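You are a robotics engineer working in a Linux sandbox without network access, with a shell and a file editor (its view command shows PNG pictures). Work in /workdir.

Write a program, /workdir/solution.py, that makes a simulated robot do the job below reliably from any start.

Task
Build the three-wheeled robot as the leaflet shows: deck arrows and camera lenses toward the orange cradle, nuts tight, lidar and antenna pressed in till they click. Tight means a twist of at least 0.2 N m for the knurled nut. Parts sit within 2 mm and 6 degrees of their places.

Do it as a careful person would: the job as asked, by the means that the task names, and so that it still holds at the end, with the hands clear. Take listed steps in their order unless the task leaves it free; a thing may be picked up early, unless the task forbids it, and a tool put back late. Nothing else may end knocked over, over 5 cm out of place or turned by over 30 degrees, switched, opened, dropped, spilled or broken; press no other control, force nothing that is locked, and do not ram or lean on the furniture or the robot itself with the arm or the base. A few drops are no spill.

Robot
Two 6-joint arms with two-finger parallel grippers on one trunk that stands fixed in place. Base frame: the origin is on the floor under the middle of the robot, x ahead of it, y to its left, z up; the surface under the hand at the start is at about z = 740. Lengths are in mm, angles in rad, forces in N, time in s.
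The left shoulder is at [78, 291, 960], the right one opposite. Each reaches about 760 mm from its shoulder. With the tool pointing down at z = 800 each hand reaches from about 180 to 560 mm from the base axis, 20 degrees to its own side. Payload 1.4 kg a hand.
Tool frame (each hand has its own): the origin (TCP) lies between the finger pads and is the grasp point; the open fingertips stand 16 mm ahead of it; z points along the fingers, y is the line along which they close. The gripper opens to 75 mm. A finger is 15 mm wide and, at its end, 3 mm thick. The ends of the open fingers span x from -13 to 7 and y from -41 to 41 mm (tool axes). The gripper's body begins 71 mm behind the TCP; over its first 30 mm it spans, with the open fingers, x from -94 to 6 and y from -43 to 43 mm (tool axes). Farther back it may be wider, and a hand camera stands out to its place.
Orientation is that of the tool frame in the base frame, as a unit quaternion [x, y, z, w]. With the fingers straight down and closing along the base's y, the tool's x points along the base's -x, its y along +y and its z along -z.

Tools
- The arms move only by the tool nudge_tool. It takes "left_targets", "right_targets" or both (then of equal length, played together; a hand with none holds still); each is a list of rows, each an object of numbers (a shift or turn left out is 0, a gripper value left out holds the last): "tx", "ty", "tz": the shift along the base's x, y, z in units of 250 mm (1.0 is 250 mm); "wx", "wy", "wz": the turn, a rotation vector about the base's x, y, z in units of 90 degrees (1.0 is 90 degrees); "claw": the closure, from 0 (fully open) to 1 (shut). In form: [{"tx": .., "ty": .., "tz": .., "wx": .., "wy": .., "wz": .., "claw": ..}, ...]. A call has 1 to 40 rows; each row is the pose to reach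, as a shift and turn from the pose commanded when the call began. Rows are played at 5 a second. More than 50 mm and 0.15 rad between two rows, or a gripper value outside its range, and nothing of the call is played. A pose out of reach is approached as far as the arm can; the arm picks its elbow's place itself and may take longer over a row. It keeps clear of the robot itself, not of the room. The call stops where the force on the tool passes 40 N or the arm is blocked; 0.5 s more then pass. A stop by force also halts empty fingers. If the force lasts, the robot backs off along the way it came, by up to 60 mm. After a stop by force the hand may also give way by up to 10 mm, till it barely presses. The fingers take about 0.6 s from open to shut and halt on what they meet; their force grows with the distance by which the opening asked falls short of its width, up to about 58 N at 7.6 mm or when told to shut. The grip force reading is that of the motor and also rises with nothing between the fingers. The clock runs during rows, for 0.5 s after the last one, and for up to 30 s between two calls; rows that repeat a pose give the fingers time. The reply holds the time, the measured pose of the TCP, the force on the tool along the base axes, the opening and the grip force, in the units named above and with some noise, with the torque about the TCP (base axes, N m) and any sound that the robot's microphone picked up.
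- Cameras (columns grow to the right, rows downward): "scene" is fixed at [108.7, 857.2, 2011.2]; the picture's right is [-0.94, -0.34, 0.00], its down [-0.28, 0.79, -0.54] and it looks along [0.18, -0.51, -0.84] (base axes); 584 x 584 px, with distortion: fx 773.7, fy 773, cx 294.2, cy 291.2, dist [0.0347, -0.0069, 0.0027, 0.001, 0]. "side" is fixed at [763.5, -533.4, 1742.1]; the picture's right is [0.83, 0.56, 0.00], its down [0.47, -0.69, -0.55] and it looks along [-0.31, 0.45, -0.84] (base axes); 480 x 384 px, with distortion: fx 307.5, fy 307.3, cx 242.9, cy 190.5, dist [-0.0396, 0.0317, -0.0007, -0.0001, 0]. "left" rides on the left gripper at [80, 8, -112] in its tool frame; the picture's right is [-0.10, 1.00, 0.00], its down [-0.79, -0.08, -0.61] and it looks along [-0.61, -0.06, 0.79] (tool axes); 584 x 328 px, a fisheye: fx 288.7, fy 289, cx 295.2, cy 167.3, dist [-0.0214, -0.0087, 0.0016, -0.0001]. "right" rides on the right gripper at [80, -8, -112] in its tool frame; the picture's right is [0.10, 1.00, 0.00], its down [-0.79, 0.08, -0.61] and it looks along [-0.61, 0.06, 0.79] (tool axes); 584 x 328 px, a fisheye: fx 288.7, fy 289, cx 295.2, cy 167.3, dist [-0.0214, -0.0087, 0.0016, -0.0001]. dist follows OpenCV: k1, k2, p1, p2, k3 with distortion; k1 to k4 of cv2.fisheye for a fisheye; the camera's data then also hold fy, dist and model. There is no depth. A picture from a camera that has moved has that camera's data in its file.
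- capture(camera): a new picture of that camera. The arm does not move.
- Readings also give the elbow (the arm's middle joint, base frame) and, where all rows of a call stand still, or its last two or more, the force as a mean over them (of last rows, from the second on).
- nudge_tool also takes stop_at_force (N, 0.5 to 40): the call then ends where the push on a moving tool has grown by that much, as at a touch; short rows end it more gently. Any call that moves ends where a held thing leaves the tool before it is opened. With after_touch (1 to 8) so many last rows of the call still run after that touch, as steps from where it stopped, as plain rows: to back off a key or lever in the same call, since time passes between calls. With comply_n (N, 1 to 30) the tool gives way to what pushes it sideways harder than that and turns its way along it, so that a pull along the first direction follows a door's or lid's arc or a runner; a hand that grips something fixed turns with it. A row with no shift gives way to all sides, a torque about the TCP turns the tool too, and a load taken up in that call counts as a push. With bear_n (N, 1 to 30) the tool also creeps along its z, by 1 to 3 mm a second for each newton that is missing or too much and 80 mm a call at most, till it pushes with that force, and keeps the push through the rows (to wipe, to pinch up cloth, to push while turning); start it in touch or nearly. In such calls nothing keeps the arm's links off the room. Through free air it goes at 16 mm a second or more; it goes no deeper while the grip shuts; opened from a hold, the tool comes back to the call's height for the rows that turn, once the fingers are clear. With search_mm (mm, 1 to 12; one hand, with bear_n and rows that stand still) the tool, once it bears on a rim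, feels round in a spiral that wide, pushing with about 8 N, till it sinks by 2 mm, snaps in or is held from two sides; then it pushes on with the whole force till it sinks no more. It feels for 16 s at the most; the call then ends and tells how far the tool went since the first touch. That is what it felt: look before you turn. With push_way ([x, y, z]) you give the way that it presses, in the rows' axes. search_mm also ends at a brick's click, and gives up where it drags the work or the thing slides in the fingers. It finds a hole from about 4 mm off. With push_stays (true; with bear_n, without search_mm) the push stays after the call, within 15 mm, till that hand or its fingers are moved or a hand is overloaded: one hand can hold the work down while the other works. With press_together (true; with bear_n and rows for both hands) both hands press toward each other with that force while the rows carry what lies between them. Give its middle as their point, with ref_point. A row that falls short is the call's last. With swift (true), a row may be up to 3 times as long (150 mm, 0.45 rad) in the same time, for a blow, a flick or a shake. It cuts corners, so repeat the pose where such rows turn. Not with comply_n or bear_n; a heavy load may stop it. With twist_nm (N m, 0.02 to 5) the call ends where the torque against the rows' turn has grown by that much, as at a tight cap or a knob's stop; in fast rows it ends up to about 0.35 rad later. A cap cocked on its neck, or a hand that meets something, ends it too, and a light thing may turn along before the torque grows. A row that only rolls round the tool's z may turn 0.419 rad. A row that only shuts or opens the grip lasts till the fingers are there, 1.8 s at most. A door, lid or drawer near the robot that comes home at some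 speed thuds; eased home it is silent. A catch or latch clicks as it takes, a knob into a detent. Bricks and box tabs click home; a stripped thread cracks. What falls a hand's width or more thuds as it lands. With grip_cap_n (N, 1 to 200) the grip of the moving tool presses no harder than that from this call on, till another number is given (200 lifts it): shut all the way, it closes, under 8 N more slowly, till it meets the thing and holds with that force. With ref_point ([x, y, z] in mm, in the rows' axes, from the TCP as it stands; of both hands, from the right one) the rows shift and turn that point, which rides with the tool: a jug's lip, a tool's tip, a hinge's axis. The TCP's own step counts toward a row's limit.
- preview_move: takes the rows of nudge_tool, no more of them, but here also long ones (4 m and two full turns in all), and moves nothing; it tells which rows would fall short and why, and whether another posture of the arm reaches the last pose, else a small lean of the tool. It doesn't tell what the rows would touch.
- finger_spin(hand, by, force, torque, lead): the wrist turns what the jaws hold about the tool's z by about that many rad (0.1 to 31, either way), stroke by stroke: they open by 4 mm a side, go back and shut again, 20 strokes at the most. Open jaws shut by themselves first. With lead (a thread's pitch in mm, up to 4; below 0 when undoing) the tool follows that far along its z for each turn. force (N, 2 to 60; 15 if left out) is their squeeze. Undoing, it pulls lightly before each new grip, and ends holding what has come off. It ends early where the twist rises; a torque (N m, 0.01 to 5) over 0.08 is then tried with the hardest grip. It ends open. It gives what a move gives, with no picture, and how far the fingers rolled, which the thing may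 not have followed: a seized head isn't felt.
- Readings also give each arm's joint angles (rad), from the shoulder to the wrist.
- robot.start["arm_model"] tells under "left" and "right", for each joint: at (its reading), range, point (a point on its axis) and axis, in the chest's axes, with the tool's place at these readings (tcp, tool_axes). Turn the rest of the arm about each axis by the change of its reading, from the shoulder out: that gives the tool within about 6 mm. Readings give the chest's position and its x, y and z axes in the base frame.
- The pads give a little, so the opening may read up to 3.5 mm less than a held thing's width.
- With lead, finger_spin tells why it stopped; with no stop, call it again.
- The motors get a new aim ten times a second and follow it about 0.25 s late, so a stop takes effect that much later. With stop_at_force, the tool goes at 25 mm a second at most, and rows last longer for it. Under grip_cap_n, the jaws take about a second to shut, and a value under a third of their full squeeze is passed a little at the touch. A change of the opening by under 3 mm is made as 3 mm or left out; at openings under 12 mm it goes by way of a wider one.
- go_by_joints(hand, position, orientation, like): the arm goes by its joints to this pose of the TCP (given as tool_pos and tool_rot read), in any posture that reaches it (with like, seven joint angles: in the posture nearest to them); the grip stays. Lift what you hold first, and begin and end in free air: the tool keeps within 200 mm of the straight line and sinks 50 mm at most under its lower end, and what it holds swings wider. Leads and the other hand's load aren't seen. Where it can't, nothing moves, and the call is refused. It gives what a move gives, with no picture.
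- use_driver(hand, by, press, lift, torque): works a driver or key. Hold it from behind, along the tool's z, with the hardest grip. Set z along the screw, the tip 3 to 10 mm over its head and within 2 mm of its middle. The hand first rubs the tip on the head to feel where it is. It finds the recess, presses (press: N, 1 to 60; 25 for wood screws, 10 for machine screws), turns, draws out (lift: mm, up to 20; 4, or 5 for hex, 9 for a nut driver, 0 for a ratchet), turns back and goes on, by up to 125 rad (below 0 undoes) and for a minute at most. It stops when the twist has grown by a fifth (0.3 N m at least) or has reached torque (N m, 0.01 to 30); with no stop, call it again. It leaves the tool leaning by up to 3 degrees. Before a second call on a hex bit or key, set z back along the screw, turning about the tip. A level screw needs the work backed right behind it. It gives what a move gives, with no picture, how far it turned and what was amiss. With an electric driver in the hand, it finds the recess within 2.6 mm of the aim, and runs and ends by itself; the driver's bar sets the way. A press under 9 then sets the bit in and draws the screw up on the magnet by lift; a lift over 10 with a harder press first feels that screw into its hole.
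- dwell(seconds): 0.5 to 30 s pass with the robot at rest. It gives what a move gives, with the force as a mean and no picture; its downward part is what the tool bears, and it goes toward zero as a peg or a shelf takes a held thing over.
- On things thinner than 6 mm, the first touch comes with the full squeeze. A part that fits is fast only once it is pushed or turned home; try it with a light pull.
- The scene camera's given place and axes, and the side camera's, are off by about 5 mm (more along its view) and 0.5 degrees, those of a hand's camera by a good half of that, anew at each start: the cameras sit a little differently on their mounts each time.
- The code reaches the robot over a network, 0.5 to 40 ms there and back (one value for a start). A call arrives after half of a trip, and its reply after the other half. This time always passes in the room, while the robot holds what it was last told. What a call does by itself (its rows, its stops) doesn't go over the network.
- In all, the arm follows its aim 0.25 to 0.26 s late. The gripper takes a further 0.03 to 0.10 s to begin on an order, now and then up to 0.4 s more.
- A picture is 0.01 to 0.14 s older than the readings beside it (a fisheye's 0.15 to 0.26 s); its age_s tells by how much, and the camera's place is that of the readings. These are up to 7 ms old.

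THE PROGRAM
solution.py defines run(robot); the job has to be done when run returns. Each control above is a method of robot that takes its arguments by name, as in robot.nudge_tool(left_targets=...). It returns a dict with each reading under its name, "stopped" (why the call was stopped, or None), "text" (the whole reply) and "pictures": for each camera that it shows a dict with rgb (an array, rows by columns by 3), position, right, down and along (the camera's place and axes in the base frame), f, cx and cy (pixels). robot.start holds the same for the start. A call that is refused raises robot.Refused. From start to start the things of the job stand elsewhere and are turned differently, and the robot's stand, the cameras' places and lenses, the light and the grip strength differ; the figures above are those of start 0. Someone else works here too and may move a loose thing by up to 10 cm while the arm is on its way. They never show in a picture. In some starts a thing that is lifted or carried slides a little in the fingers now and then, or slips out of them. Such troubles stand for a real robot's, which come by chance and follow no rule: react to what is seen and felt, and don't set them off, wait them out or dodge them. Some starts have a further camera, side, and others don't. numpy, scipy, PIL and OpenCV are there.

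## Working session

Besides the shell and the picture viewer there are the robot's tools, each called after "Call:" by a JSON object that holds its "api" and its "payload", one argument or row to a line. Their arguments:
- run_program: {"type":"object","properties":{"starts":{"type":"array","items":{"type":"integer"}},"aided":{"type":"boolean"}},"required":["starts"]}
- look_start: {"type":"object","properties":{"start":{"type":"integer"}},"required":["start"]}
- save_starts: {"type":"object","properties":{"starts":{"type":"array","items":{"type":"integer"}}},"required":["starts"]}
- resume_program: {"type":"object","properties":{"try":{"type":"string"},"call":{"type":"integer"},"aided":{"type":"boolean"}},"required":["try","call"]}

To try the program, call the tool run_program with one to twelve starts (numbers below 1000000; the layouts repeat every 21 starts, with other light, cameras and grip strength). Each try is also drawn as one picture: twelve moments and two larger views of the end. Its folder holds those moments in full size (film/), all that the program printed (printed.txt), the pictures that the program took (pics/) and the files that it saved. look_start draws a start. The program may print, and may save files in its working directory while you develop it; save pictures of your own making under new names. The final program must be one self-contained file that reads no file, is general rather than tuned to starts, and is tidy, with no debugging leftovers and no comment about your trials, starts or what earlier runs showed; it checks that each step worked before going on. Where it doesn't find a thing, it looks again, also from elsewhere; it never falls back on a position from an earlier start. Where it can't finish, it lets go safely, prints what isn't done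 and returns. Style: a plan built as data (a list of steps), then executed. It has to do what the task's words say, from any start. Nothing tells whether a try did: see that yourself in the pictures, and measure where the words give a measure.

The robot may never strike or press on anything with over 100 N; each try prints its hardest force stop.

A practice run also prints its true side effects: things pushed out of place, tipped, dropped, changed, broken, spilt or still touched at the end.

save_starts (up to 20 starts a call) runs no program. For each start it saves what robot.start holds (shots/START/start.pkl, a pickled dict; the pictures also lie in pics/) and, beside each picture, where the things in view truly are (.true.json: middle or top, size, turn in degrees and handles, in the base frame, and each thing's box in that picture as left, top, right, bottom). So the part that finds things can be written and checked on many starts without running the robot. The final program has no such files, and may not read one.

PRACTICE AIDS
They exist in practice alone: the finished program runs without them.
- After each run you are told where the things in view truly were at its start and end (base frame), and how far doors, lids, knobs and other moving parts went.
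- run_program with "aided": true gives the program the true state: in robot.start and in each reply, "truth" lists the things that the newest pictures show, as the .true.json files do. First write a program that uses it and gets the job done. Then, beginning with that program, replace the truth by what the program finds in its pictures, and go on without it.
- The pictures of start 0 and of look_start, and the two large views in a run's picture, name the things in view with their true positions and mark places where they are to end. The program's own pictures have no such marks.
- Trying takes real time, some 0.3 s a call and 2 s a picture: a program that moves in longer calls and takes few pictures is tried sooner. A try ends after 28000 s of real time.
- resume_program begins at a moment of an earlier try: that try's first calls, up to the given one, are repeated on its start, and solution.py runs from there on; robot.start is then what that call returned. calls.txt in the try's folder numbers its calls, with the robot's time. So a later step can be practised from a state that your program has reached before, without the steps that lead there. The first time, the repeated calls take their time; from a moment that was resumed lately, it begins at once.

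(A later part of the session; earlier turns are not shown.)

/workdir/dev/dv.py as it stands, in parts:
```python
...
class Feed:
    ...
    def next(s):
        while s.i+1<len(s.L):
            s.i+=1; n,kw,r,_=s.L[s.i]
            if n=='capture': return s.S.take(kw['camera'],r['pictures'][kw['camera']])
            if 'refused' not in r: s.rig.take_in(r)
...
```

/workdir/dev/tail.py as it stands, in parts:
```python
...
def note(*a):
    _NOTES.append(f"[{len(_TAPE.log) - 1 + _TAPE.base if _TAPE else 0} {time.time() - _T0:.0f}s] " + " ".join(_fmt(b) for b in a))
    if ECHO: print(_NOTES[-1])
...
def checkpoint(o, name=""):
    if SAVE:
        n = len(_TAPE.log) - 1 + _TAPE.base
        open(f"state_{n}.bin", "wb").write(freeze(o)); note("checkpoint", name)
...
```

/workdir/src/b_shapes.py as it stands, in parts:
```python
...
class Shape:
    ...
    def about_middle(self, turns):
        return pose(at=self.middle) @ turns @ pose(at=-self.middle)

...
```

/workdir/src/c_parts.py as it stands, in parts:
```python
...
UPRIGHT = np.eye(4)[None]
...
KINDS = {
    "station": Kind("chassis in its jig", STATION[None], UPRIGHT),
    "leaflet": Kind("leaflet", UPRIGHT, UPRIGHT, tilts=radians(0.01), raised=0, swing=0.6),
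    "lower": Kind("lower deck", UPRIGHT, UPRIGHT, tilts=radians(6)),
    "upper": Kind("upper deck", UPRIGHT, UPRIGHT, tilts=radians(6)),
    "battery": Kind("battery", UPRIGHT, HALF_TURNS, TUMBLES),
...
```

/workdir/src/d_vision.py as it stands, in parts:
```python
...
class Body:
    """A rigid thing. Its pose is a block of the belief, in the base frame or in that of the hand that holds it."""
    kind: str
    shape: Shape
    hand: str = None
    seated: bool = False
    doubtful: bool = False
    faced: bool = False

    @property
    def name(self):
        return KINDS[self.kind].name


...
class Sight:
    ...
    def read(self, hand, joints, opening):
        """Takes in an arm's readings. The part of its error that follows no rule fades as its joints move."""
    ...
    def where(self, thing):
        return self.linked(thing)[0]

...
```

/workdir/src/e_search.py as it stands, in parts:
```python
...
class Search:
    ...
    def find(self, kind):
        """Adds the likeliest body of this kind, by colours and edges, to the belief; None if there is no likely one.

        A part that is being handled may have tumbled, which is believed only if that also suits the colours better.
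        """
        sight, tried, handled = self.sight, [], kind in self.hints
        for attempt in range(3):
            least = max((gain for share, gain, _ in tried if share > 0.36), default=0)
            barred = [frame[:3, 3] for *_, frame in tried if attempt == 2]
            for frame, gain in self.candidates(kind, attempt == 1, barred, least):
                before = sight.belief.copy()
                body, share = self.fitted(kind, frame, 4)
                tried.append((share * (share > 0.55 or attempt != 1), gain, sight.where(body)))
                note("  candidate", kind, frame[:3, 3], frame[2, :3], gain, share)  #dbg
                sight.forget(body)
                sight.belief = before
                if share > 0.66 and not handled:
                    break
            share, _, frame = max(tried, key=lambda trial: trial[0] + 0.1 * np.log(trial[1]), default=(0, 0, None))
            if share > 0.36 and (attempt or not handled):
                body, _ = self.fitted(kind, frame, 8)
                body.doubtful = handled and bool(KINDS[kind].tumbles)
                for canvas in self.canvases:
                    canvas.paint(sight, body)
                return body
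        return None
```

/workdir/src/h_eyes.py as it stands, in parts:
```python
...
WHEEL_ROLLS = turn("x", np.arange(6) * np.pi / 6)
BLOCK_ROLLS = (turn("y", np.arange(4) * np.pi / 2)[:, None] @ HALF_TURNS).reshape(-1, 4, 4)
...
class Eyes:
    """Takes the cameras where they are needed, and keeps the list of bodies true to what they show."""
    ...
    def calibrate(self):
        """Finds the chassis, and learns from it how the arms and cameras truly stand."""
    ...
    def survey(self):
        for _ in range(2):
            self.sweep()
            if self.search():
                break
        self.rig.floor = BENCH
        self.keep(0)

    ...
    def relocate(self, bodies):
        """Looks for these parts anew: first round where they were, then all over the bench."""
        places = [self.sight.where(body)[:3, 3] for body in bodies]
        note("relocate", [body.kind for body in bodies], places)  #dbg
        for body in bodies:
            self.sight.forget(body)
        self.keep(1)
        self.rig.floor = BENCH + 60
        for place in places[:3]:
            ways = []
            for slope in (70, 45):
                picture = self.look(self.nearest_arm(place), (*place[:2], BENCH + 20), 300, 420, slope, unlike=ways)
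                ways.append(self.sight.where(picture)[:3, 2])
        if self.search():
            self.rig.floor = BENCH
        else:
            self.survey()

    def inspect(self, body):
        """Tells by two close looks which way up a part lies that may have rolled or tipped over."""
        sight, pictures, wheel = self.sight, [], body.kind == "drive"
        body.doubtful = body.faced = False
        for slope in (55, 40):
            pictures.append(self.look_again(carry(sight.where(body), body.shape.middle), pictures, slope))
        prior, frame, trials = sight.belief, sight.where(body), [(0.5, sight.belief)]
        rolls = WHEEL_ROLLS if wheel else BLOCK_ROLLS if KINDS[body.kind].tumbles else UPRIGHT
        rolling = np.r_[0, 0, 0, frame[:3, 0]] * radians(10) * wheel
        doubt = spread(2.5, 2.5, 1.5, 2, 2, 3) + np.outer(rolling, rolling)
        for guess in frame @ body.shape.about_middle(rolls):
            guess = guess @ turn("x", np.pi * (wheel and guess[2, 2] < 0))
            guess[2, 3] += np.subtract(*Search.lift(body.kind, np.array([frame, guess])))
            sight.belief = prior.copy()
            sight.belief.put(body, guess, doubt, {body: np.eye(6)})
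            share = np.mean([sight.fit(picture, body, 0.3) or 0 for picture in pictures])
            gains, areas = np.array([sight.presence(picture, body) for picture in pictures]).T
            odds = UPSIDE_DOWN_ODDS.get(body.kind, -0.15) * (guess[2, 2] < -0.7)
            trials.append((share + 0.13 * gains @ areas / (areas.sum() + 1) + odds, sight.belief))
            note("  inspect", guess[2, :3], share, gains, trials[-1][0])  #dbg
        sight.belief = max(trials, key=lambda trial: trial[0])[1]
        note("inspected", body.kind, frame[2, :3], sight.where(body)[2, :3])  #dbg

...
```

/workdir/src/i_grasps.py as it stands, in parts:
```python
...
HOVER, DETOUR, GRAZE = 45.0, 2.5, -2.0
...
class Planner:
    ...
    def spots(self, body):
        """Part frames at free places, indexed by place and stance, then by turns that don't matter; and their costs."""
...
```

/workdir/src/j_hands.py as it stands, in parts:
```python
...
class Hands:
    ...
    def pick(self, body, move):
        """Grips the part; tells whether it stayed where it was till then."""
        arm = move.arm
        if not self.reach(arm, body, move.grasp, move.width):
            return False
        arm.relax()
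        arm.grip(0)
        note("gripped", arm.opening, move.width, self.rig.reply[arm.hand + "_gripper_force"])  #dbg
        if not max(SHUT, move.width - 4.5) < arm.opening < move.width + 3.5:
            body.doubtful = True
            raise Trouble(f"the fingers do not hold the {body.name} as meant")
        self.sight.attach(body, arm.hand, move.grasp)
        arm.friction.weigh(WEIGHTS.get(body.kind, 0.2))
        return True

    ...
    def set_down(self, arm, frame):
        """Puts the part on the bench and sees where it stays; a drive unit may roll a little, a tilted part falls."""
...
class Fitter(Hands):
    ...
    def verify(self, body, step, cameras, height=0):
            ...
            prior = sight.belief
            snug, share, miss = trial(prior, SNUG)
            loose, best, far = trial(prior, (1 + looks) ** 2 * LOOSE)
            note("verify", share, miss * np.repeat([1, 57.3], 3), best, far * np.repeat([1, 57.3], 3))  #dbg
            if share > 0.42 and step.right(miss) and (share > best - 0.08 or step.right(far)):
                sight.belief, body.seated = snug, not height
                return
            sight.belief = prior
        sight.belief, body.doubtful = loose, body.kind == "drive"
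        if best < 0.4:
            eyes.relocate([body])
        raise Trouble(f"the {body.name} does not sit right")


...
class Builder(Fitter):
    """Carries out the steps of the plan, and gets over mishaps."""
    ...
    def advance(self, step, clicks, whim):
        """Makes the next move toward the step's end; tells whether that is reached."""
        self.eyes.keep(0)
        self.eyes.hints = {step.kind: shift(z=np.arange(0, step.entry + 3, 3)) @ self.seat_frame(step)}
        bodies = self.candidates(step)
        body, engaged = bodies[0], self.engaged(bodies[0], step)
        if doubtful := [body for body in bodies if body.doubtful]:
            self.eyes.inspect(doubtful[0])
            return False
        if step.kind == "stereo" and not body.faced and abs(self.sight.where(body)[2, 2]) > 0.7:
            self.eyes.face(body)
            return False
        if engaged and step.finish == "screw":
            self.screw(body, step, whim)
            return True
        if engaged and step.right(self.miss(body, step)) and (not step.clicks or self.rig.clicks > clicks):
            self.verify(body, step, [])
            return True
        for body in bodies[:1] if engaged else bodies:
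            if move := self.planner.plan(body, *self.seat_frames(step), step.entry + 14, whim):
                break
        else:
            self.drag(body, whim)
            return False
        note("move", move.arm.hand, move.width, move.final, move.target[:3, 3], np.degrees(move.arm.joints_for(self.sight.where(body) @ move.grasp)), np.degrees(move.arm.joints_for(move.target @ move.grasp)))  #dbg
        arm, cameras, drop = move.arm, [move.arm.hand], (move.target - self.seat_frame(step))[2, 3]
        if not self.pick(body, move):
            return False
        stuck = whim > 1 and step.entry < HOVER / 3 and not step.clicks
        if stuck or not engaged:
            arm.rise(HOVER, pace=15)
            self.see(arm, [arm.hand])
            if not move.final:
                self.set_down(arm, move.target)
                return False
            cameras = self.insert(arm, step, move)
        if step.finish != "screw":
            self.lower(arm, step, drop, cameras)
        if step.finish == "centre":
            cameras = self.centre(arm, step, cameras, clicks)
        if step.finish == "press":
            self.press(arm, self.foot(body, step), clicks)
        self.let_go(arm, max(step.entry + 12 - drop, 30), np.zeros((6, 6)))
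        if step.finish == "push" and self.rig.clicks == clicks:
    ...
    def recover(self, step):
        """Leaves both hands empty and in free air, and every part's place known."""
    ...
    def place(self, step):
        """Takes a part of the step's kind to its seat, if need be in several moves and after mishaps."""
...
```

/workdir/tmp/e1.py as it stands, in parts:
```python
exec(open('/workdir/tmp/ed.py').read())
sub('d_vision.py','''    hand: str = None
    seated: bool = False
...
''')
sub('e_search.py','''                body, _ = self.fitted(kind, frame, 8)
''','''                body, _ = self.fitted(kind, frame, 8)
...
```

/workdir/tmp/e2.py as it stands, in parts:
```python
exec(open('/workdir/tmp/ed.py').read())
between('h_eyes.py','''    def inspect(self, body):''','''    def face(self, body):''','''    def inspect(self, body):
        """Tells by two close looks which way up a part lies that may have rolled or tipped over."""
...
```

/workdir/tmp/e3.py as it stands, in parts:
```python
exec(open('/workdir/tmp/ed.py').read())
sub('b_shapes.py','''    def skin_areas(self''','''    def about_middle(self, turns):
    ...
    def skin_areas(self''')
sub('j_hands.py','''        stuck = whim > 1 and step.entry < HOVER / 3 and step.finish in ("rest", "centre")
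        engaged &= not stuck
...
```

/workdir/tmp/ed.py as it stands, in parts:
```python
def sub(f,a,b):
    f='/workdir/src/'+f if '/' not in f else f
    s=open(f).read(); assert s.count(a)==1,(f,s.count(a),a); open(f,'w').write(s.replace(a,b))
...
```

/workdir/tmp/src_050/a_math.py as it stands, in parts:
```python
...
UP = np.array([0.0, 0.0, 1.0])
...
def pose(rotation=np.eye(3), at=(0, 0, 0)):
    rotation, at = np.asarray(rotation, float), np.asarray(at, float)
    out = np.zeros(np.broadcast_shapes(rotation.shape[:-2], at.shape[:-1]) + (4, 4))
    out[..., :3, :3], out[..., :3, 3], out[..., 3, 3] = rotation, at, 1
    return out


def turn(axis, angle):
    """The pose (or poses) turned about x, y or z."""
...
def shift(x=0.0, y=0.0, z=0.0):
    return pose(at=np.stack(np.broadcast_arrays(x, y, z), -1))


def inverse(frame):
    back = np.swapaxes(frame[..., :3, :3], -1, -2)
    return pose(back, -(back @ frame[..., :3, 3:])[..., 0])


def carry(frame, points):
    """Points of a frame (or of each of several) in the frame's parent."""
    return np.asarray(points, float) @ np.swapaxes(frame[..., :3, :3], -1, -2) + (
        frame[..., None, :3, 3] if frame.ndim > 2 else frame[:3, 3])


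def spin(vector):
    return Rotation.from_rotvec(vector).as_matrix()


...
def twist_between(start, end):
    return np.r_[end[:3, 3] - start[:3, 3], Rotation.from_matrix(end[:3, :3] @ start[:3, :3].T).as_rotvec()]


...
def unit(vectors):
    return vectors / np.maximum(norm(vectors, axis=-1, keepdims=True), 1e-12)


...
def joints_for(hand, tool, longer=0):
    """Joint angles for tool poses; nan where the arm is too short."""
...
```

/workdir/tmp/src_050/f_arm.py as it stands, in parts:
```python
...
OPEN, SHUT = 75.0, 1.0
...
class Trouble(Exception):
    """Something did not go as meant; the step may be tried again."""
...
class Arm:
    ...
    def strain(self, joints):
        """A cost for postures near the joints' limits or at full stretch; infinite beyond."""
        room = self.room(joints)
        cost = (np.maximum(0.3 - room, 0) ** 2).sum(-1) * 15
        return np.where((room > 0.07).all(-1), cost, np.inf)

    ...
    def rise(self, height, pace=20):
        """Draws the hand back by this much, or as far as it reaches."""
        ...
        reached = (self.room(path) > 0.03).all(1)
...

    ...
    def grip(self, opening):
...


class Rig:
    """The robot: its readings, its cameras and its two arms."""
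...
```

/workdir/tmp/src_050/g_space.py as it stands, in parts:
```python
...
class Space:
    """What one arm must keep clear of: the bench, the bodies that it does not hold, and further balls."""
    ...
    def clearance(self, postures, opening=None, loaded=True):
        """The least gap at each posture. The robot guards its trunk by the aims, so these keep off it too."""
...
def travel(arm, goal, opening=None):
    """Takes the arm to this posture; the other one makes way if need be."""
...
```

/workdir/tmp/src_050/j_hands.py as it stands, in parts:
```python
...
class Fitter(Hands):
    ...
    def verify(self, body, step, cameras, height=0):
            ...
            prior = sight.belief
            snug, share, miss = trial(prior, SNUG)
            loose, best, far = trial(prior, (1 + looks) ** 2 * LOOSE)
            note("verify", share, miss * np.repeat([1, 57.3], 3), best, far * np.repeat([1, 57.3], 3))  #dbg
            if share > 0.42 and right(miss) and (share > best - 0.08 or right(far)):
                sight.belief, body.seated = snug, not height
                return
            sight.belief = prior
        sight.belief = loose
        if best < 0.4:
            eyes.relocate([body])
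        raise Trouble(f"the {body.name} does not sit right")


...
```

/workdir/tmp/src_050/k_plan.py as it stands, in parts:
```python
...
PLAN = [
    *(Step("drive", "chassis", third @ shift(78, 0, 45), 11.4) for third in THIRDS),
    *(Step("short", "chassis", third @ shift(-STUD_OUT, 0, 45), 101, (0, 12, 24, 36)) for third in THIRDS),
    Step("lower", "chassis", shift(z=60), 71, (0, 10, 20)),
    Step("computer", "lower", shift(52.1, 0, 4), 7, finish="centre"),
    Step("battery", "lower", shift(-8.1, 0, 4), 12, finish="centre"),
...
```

```bash
cd /workdir; python - <<'EOF'
exec(open('/workdir/tmp/ed.py').read())
sub('e_search.py','''body.doubtful = handled and bool(KINDS[kind].tumbles)''','''body.doubtful = handled or kind == "drive" and frame[2, 2] < 0.99''')
sub('j_hands.py','''            body.doubtful = True
''','')
sub('j_hands.py','''        sight.belief, body.doubtful = loose, body.kind == "drive"
''','''        sight.belief = loose
''')
sub('j_hands.py','''        if doubtful := [body for body in bodies if body.doubtful]:
            self.eyes.inspect(doubtful[0])
            return False
        if step.kind == "stereo" and not body.faced and abs(self.sight.where(body)[2, 2]) > 0.7:
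''','''        if step.kind == "stereo" and not body.faced and abs(self.sight.where(body)[2, 2]) > 0.7:
''')
sub('j_hands.py','''        body, engaged = bodies[0], self.engaged(bodies[0], step)
''','''        for body in bodies:
            if body.doubtful and KINDS[step.kind].tumbles and (step.kind == "drive" or not self.engaged(body, step)):
                self.eyes.inspect(body)
        body, engaged = bodies[0], self.engaged(bodies[0], step)
''')
sub('j_hands.py','''        if not self.pick(body, move):
''','''        body.doubtful = True
        if not self.pick(body, move):
''')
sub('j_hands.py','''                self.set_down(arm, move.target)
                return False''','''                self.set_down(arm, move.target)
                body.doubtful = False
                return False''')
sub('h_eyes.py','''        sight, pictures, wheel = self.sight, [], body.kind == "drive"
        body.doubtful = body.faced = False
''','''        sight, pictures, wheel, body.doubtful = self.sight, [], body.kind == "drive", False
''')
sub('h_eyes.py','''        rolls = WHEEL_ROLLS if wheel else BLOCK_ROLLS if KINDS[body.kind].tumbles else UPRIGHT
''','')
sub('h_eyes.py','about_middle(rolls)','about_middle(WHEEL_ROLLS if wheel else BLOCK_ROLLS)')
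sub('h_eyes.py','''        note("inspected"''','''        body.faced &= norm(twist_between(frame, sight.where(body))[3:]) < 1
        note("inspected"''')
sub('d_vision.py','''    """A rigid thing. Its pose is a block of the belief, in the base frame or in that of the hand that holds it."""
''','''    """A rigid thing. Its pose is a block of the belief, in the base frame or in that of the hand that holds it.

    doubtful: it may lie another way up than is believed. faced: its front has been told from its back.
    """
''')
EOF
cat > dev/m_drop2.py <<'EOF'
NAMES = {"drive": "drive unit", "stereo": "stereo camera", "battery": "robot battery", "computer": "robot computer", "nut": "knurled nut"}
def dev_main(robot):
    B = Builder(Eyes(Rig(robot))); eyes, S, rig = B.eyes, B.sight, B.rig; rnd = np.random.default_rng(int(abs(robot.start["left_tool_pos"][0] * 10 + robot.start["right_tool_pos"][1] * 100)))
    eyes.calibrate(); eyes.survey(); checkpoint(eyes, "surveyed")
    def truth(kind):
        try:
            for e in _TAPE.log[:-8:-1]:
                ts = e[2].get("truth") or []; ts = next(v for v in ts.values() if isinstance(v, list)) if isinstance(ts, dict) else ts
                ts = [(t["centre"], t["yaw"], t.get("tilt", 0)) for t in ts if t["name"] == NAMES.get(kind)]
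                if ts: return ts
        except Exception: pass
    pending = []; pick0, inspect0 = B.pick, Eyes.inspect
    def inspect(self, body):
        inspect0(self, body); note("TRUTH", S.where(body)[:3, 3], truth(body.kind)); checkpoint(eyes, "inspected")
    Eyes.inspect = inspect
    def pick(body, move):
        if not pick0(body, move): return False
        if not pending: return True
        pending.pop(); arm, kind = move.arm, body.kind
        arm.rise(HOVER, pace=15); spots = B.planner.spots(body)[0][:, 0]
        n = 4000; places = carry(spots, body.shape.middle[None])[:, 0]; places = places[abs(places[:, 1]) <= max(470, abs(places[:, 1]).min())]
        frames = pose(spin(unit(rnd.normal(size=(n, 3)) * (1, 1, 0)) * rnd.uniform(0, 1.6, (n, 1))), places[rnd.integers(len(places), size=n)] + UP * rnd.uniform(45, 85)) @ turn("z", rnd.uniform(0, 6.3, n)) @ shift(*-body.shape.middle)
        q = arm.joints_for(frames @ inverse(S.belief.values[body])); ok = np.flatnonzero(arm.strain(q) < 1)[:300]
        ok = ok[Space(arm).clearance(q[ok]) > 22]
        if not len(ok): note("NO DROP"); return True
        lean = abs(frames[ok, 2, 1 if kind == "drive" else 0]) if kind != "nut" else 1 - frames[ok, 2, 2]
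        travel(arm, q[ok[np.argmin(abs(lean - (rnd.uniform(0.7, 1) if kind != "nut" else rnd.uniform(0.1, 0.5))))]]); note("DROP", kind, S.where(body)[:3, 3], S.where(body)[2, :3])
        arm.grip(OPEN); arm.rise(30)
        raise Trouble(f"dropped {kind}")
    B.pick = pick; B.screw = lambda body, step, whim: setattr(body, "seated", True)
    first = [PLAN[k] for k in rnd.permutation([0, 13, 18])]
    for step in first + [PLAN[k] for k in rnd.permutation([1, 7, 8, 14, 16, 17])] + [PLAN[2]]:
        note("=== STEP", 0, step.kind); pending[:] = [1]
        try: B.place(step); note("DONE", step.kind, truth(step.kind)); print("done", step.kind)
        except rig.troubles as trouble:
            note("FAILED", trouble); print("FAILED", step.kind)
            with suppress(*rig.troubles): B.recover(step)
        checkpoint(eyes)
EOF
python dev/build.py dev/m_drop2.py TIME_CAP=2700 MAX_MISHAPS=5; sed -n '/^class Builder/,/def recover/p' src/j_hands.py
```

```text
built 3003 lines
class Builder(Fitter):
    """Carries out the steps of the plan, and gets over mishaps."""

    def candidates(self, step):
        """The loose parts of the step's kind, the nearest to the seat first."""
        bodies = [body for body in self.eyes.parts(step.kind) if not body.seated]
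        if not bodies:
            self.eyes.survey()
            raise Trouble(f"the {KINDS[step.kind].name} was not to be seen")
        return sorted(bodies, key=lambda body: norm((self.sight.where(body) - self.seat_frame(step))[:3, 3]))

    def advance(self, step, clicks, whim):
        """Makes the next move toward the step's end; tells whether that is reached."""
        self.eyes.keep(0)
        self.eyes.hints = {step.kind: shift(z=np.arange(0, step.entry + 3, 3)) @ self.seat_frame(step)}
        bodies = self.candidates(step)
        for body in bodies:
            if body.doubtful and KINDS[step.kind].tumbles and (step.kind == "drive" or not self.engaged(body, step)):
                self.eyes.inspect(body)
        body, engaged = bodies[0], self.engaged(bodies[0], step)
        if step.kind == "stereo" and not body.faced and abs(self.sight.where(body)[2, 2]) > 0.7:
            self.eyes.face(body)
            return False
        if engaged and step.finish == "screw":
            self.screw(body, step, whim)
            return True
        if engaged and step.right(self.miss(body, step)) and (not step.clicks or self.rig.clicks > clicks):
            self.verify(body, step, [])
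            return True
        for body in bodies[:1] if engaged else bodies:
            if move := self.planner.plan(body, *self.seat_frames(step), step.entry + 14, whim):
                break
        else:
            self.drag(body, whim)
            return False
        note("move", move.arm.hand, move.width, move.final, move.target[:3, 3], np.degrees(move.arm.joints_for(self.sight.where(body) @ move.grasp)), np.degrees(move.arm.joints_for(move.target @ move.grasp)))  #dbg
        arm, cameras, drop = move.arm, [move.arm.hand], (move.target - self.seat_frame(step))[2, 3]
        body.doubtful = True
        if not self.pick(body, move):
            return False
        stuck = whim > 1 and step.entry < HOVER / 3 and not step.clicks
        if stuck or not engaged:
            arm.rise(HOVER, pace=15)
            self.see(arm, [arm.hand])
            if not move.final:
                self.set_down(arm, move.target)
                body.doubtful = False
                return False
            cameras = self.insert(arm, step, move)
        if step.finish != "screw":
            self.lower(arm, step, drop, cameras)
        if step.finish == "centre":
            cameras = self.centre(arm, step, cameras, clicks)
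        if step.finish == "press":
            self.press(arm, self.foot(body, step), clicks)
        self.let_go(arm, max(step.entry + 12 - drop, 30), np.zeros((6, 6)))
        if step.finish == "push" and self.rig.clicks == clicks:
            self.push(arm, body, clicks)
        if step.clicks:
            if self.rig.clicks == clicks:
                raise Trouble(f"the {body.name} does not click")
            cameras = [arm.hand]
        self.verify(body, step, cameras, drop * (step.finish == "screw"))
        if step.finish == "screw":
            self.screw(body, step, whim)
        return True

    def recover(self, step):
```

```bash
cd /workdir && wc -l solution.py src/*.py && cat dev/m_drop2.py && ls runs | tail -20
```

```text
  3003 solution.py
   159 src/a_math.py
   144 src/b_shapes.py
   190 src/c_parts.py
   518 src/d_vision.py
   233 src/e_search.py
   271 src/f_arm.py
   152 src/g_space.py
   231 src/h_eyes.py
   306 src/i_grasps.py
   642 src/j_hands.py
    37 src/k_plan.py
  5886 total
NAMES = {"drive": "drive unit", "stereo": "stereo camera", "battery": "robot battery", "computer": "robot computer", "nut": "knurled nut"}
def dev_main(robot):
    B = Builder(Eyes(Rig(robot))); eyes, S, rig = B.eyes, B.sight, B.rig; rnd = np.random.default_rng(int(abs(robot.start["left_tool_pos"][0] * 10 + robot.start["right_tool_pos"][1] * 100)))
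    eyes.calibrate(); eyes.survey(); checkpoint(eyes, "surveyed")
    def truth(kind):
        try:
            for e in _TAPE.log[:-8:-1]:
                ts = e[2].get("truth") or []; ts = next(v for v in ts.values() if isinstance(v, list)) if isinstance(ts, dict) else ts
                ts = [(t["centre"], t["yaw"], t.get("tilt", 0)) for t in ts if t["name"] == NAMES.get(kind)]
                if ts: return ts
        except Exception: pass
    pending = []; pick0, inspect0 = B.pick, Eyes.inspect
    def inspect(self, body):
        inspect0(self, body); note("TRUTH", S.where(body)[:3, 3], truth(body.kind)); checkpoint(eyes, "inspected")
    Eyes.inspect = inspect
    def pick(body, move):
        if not pick0(body, move): return False
        if not pending: return True
        pending.pop(); arm, kind = move.arm, body.kind
        arm.rise(HOVER, pace=15); spots = B.planner.spots(body)[0][:, 0]
        n = 4000; places = carry(spots, body.shape.middle[None])[:, 0]; places = places[abs(places[:, 1]) <= max(470, abs(places[:, 1]).min())]
        frames = pose(spin(unit(rnd.normal(size=(n, 3)) * (1, 1, 0)) * rnd.uniform(0, 1.6, (n, 1))), places[rnd.integers(len(places), size=n)] + UP * rnd.uniform(45, 85)) @ turn("z", rnd.uniform(0, 6.3, n)) @ shift(*-body.shape.middle)
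        q = arm.joints_for(frames @ inverse(S.belief.values[body])); ok = np.flatnonzero(arm.strain(q) < 1)[:300]
        ok = ok[Space(arm).clearance(q[ok]) > 22]
        if not len(ok): note("NO DROP"); return True
        lean = abs(frames[ok, 2, 1 if kind == "drive" else 0]) if kind != "nut" else 1 - frames[ok, 2, 2]
        travel(arm, q[ok[np.argmin(abs(lean - (rnd.uniform(0.7, 1) if kind != "nut" else rnd.uniform(0.1, 0.5))))]]); note("DROP", kind, S.where(body)[:3, 3], S.where(body)[2, :3])
        arm.grip(OPEN); arm.rise(30)
        raise Trouble(f"dropped {kind}")
    B.pick = pick; B.screw = lambda body, step, whim: setattr(body, "seated", True)
    first = [PLAN[k] for k in rnd.permutation([0, 13, 18])]
    for step in first + [PLAN[k] for k in rnd.permutation([1, 7, 8, 14, 16, 17])] + [PLAN[2]]:
        note("=== STEP", 0, step.kind); pending[:] = [1]
        try: B.place(step); note("DONE", step.kind, truth(step.kind)); print("done", step.kind)
        except rig.troubles as trouble:
            note("FAILED", trouble); print("FAILED", step.kind)
            with suppress(*rig.troubles): B.recover(step)
        checkpoint(eyes)
048_start320
048_start322
048_start325
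048_start330
048_start333
048_start334
048_start339
048_start343
048_start346
049_start325
050_start0
050_start10
050_start11
050_start13
050_start16
050_start17
050_start2
050_start3
050_start5
050_start9
```

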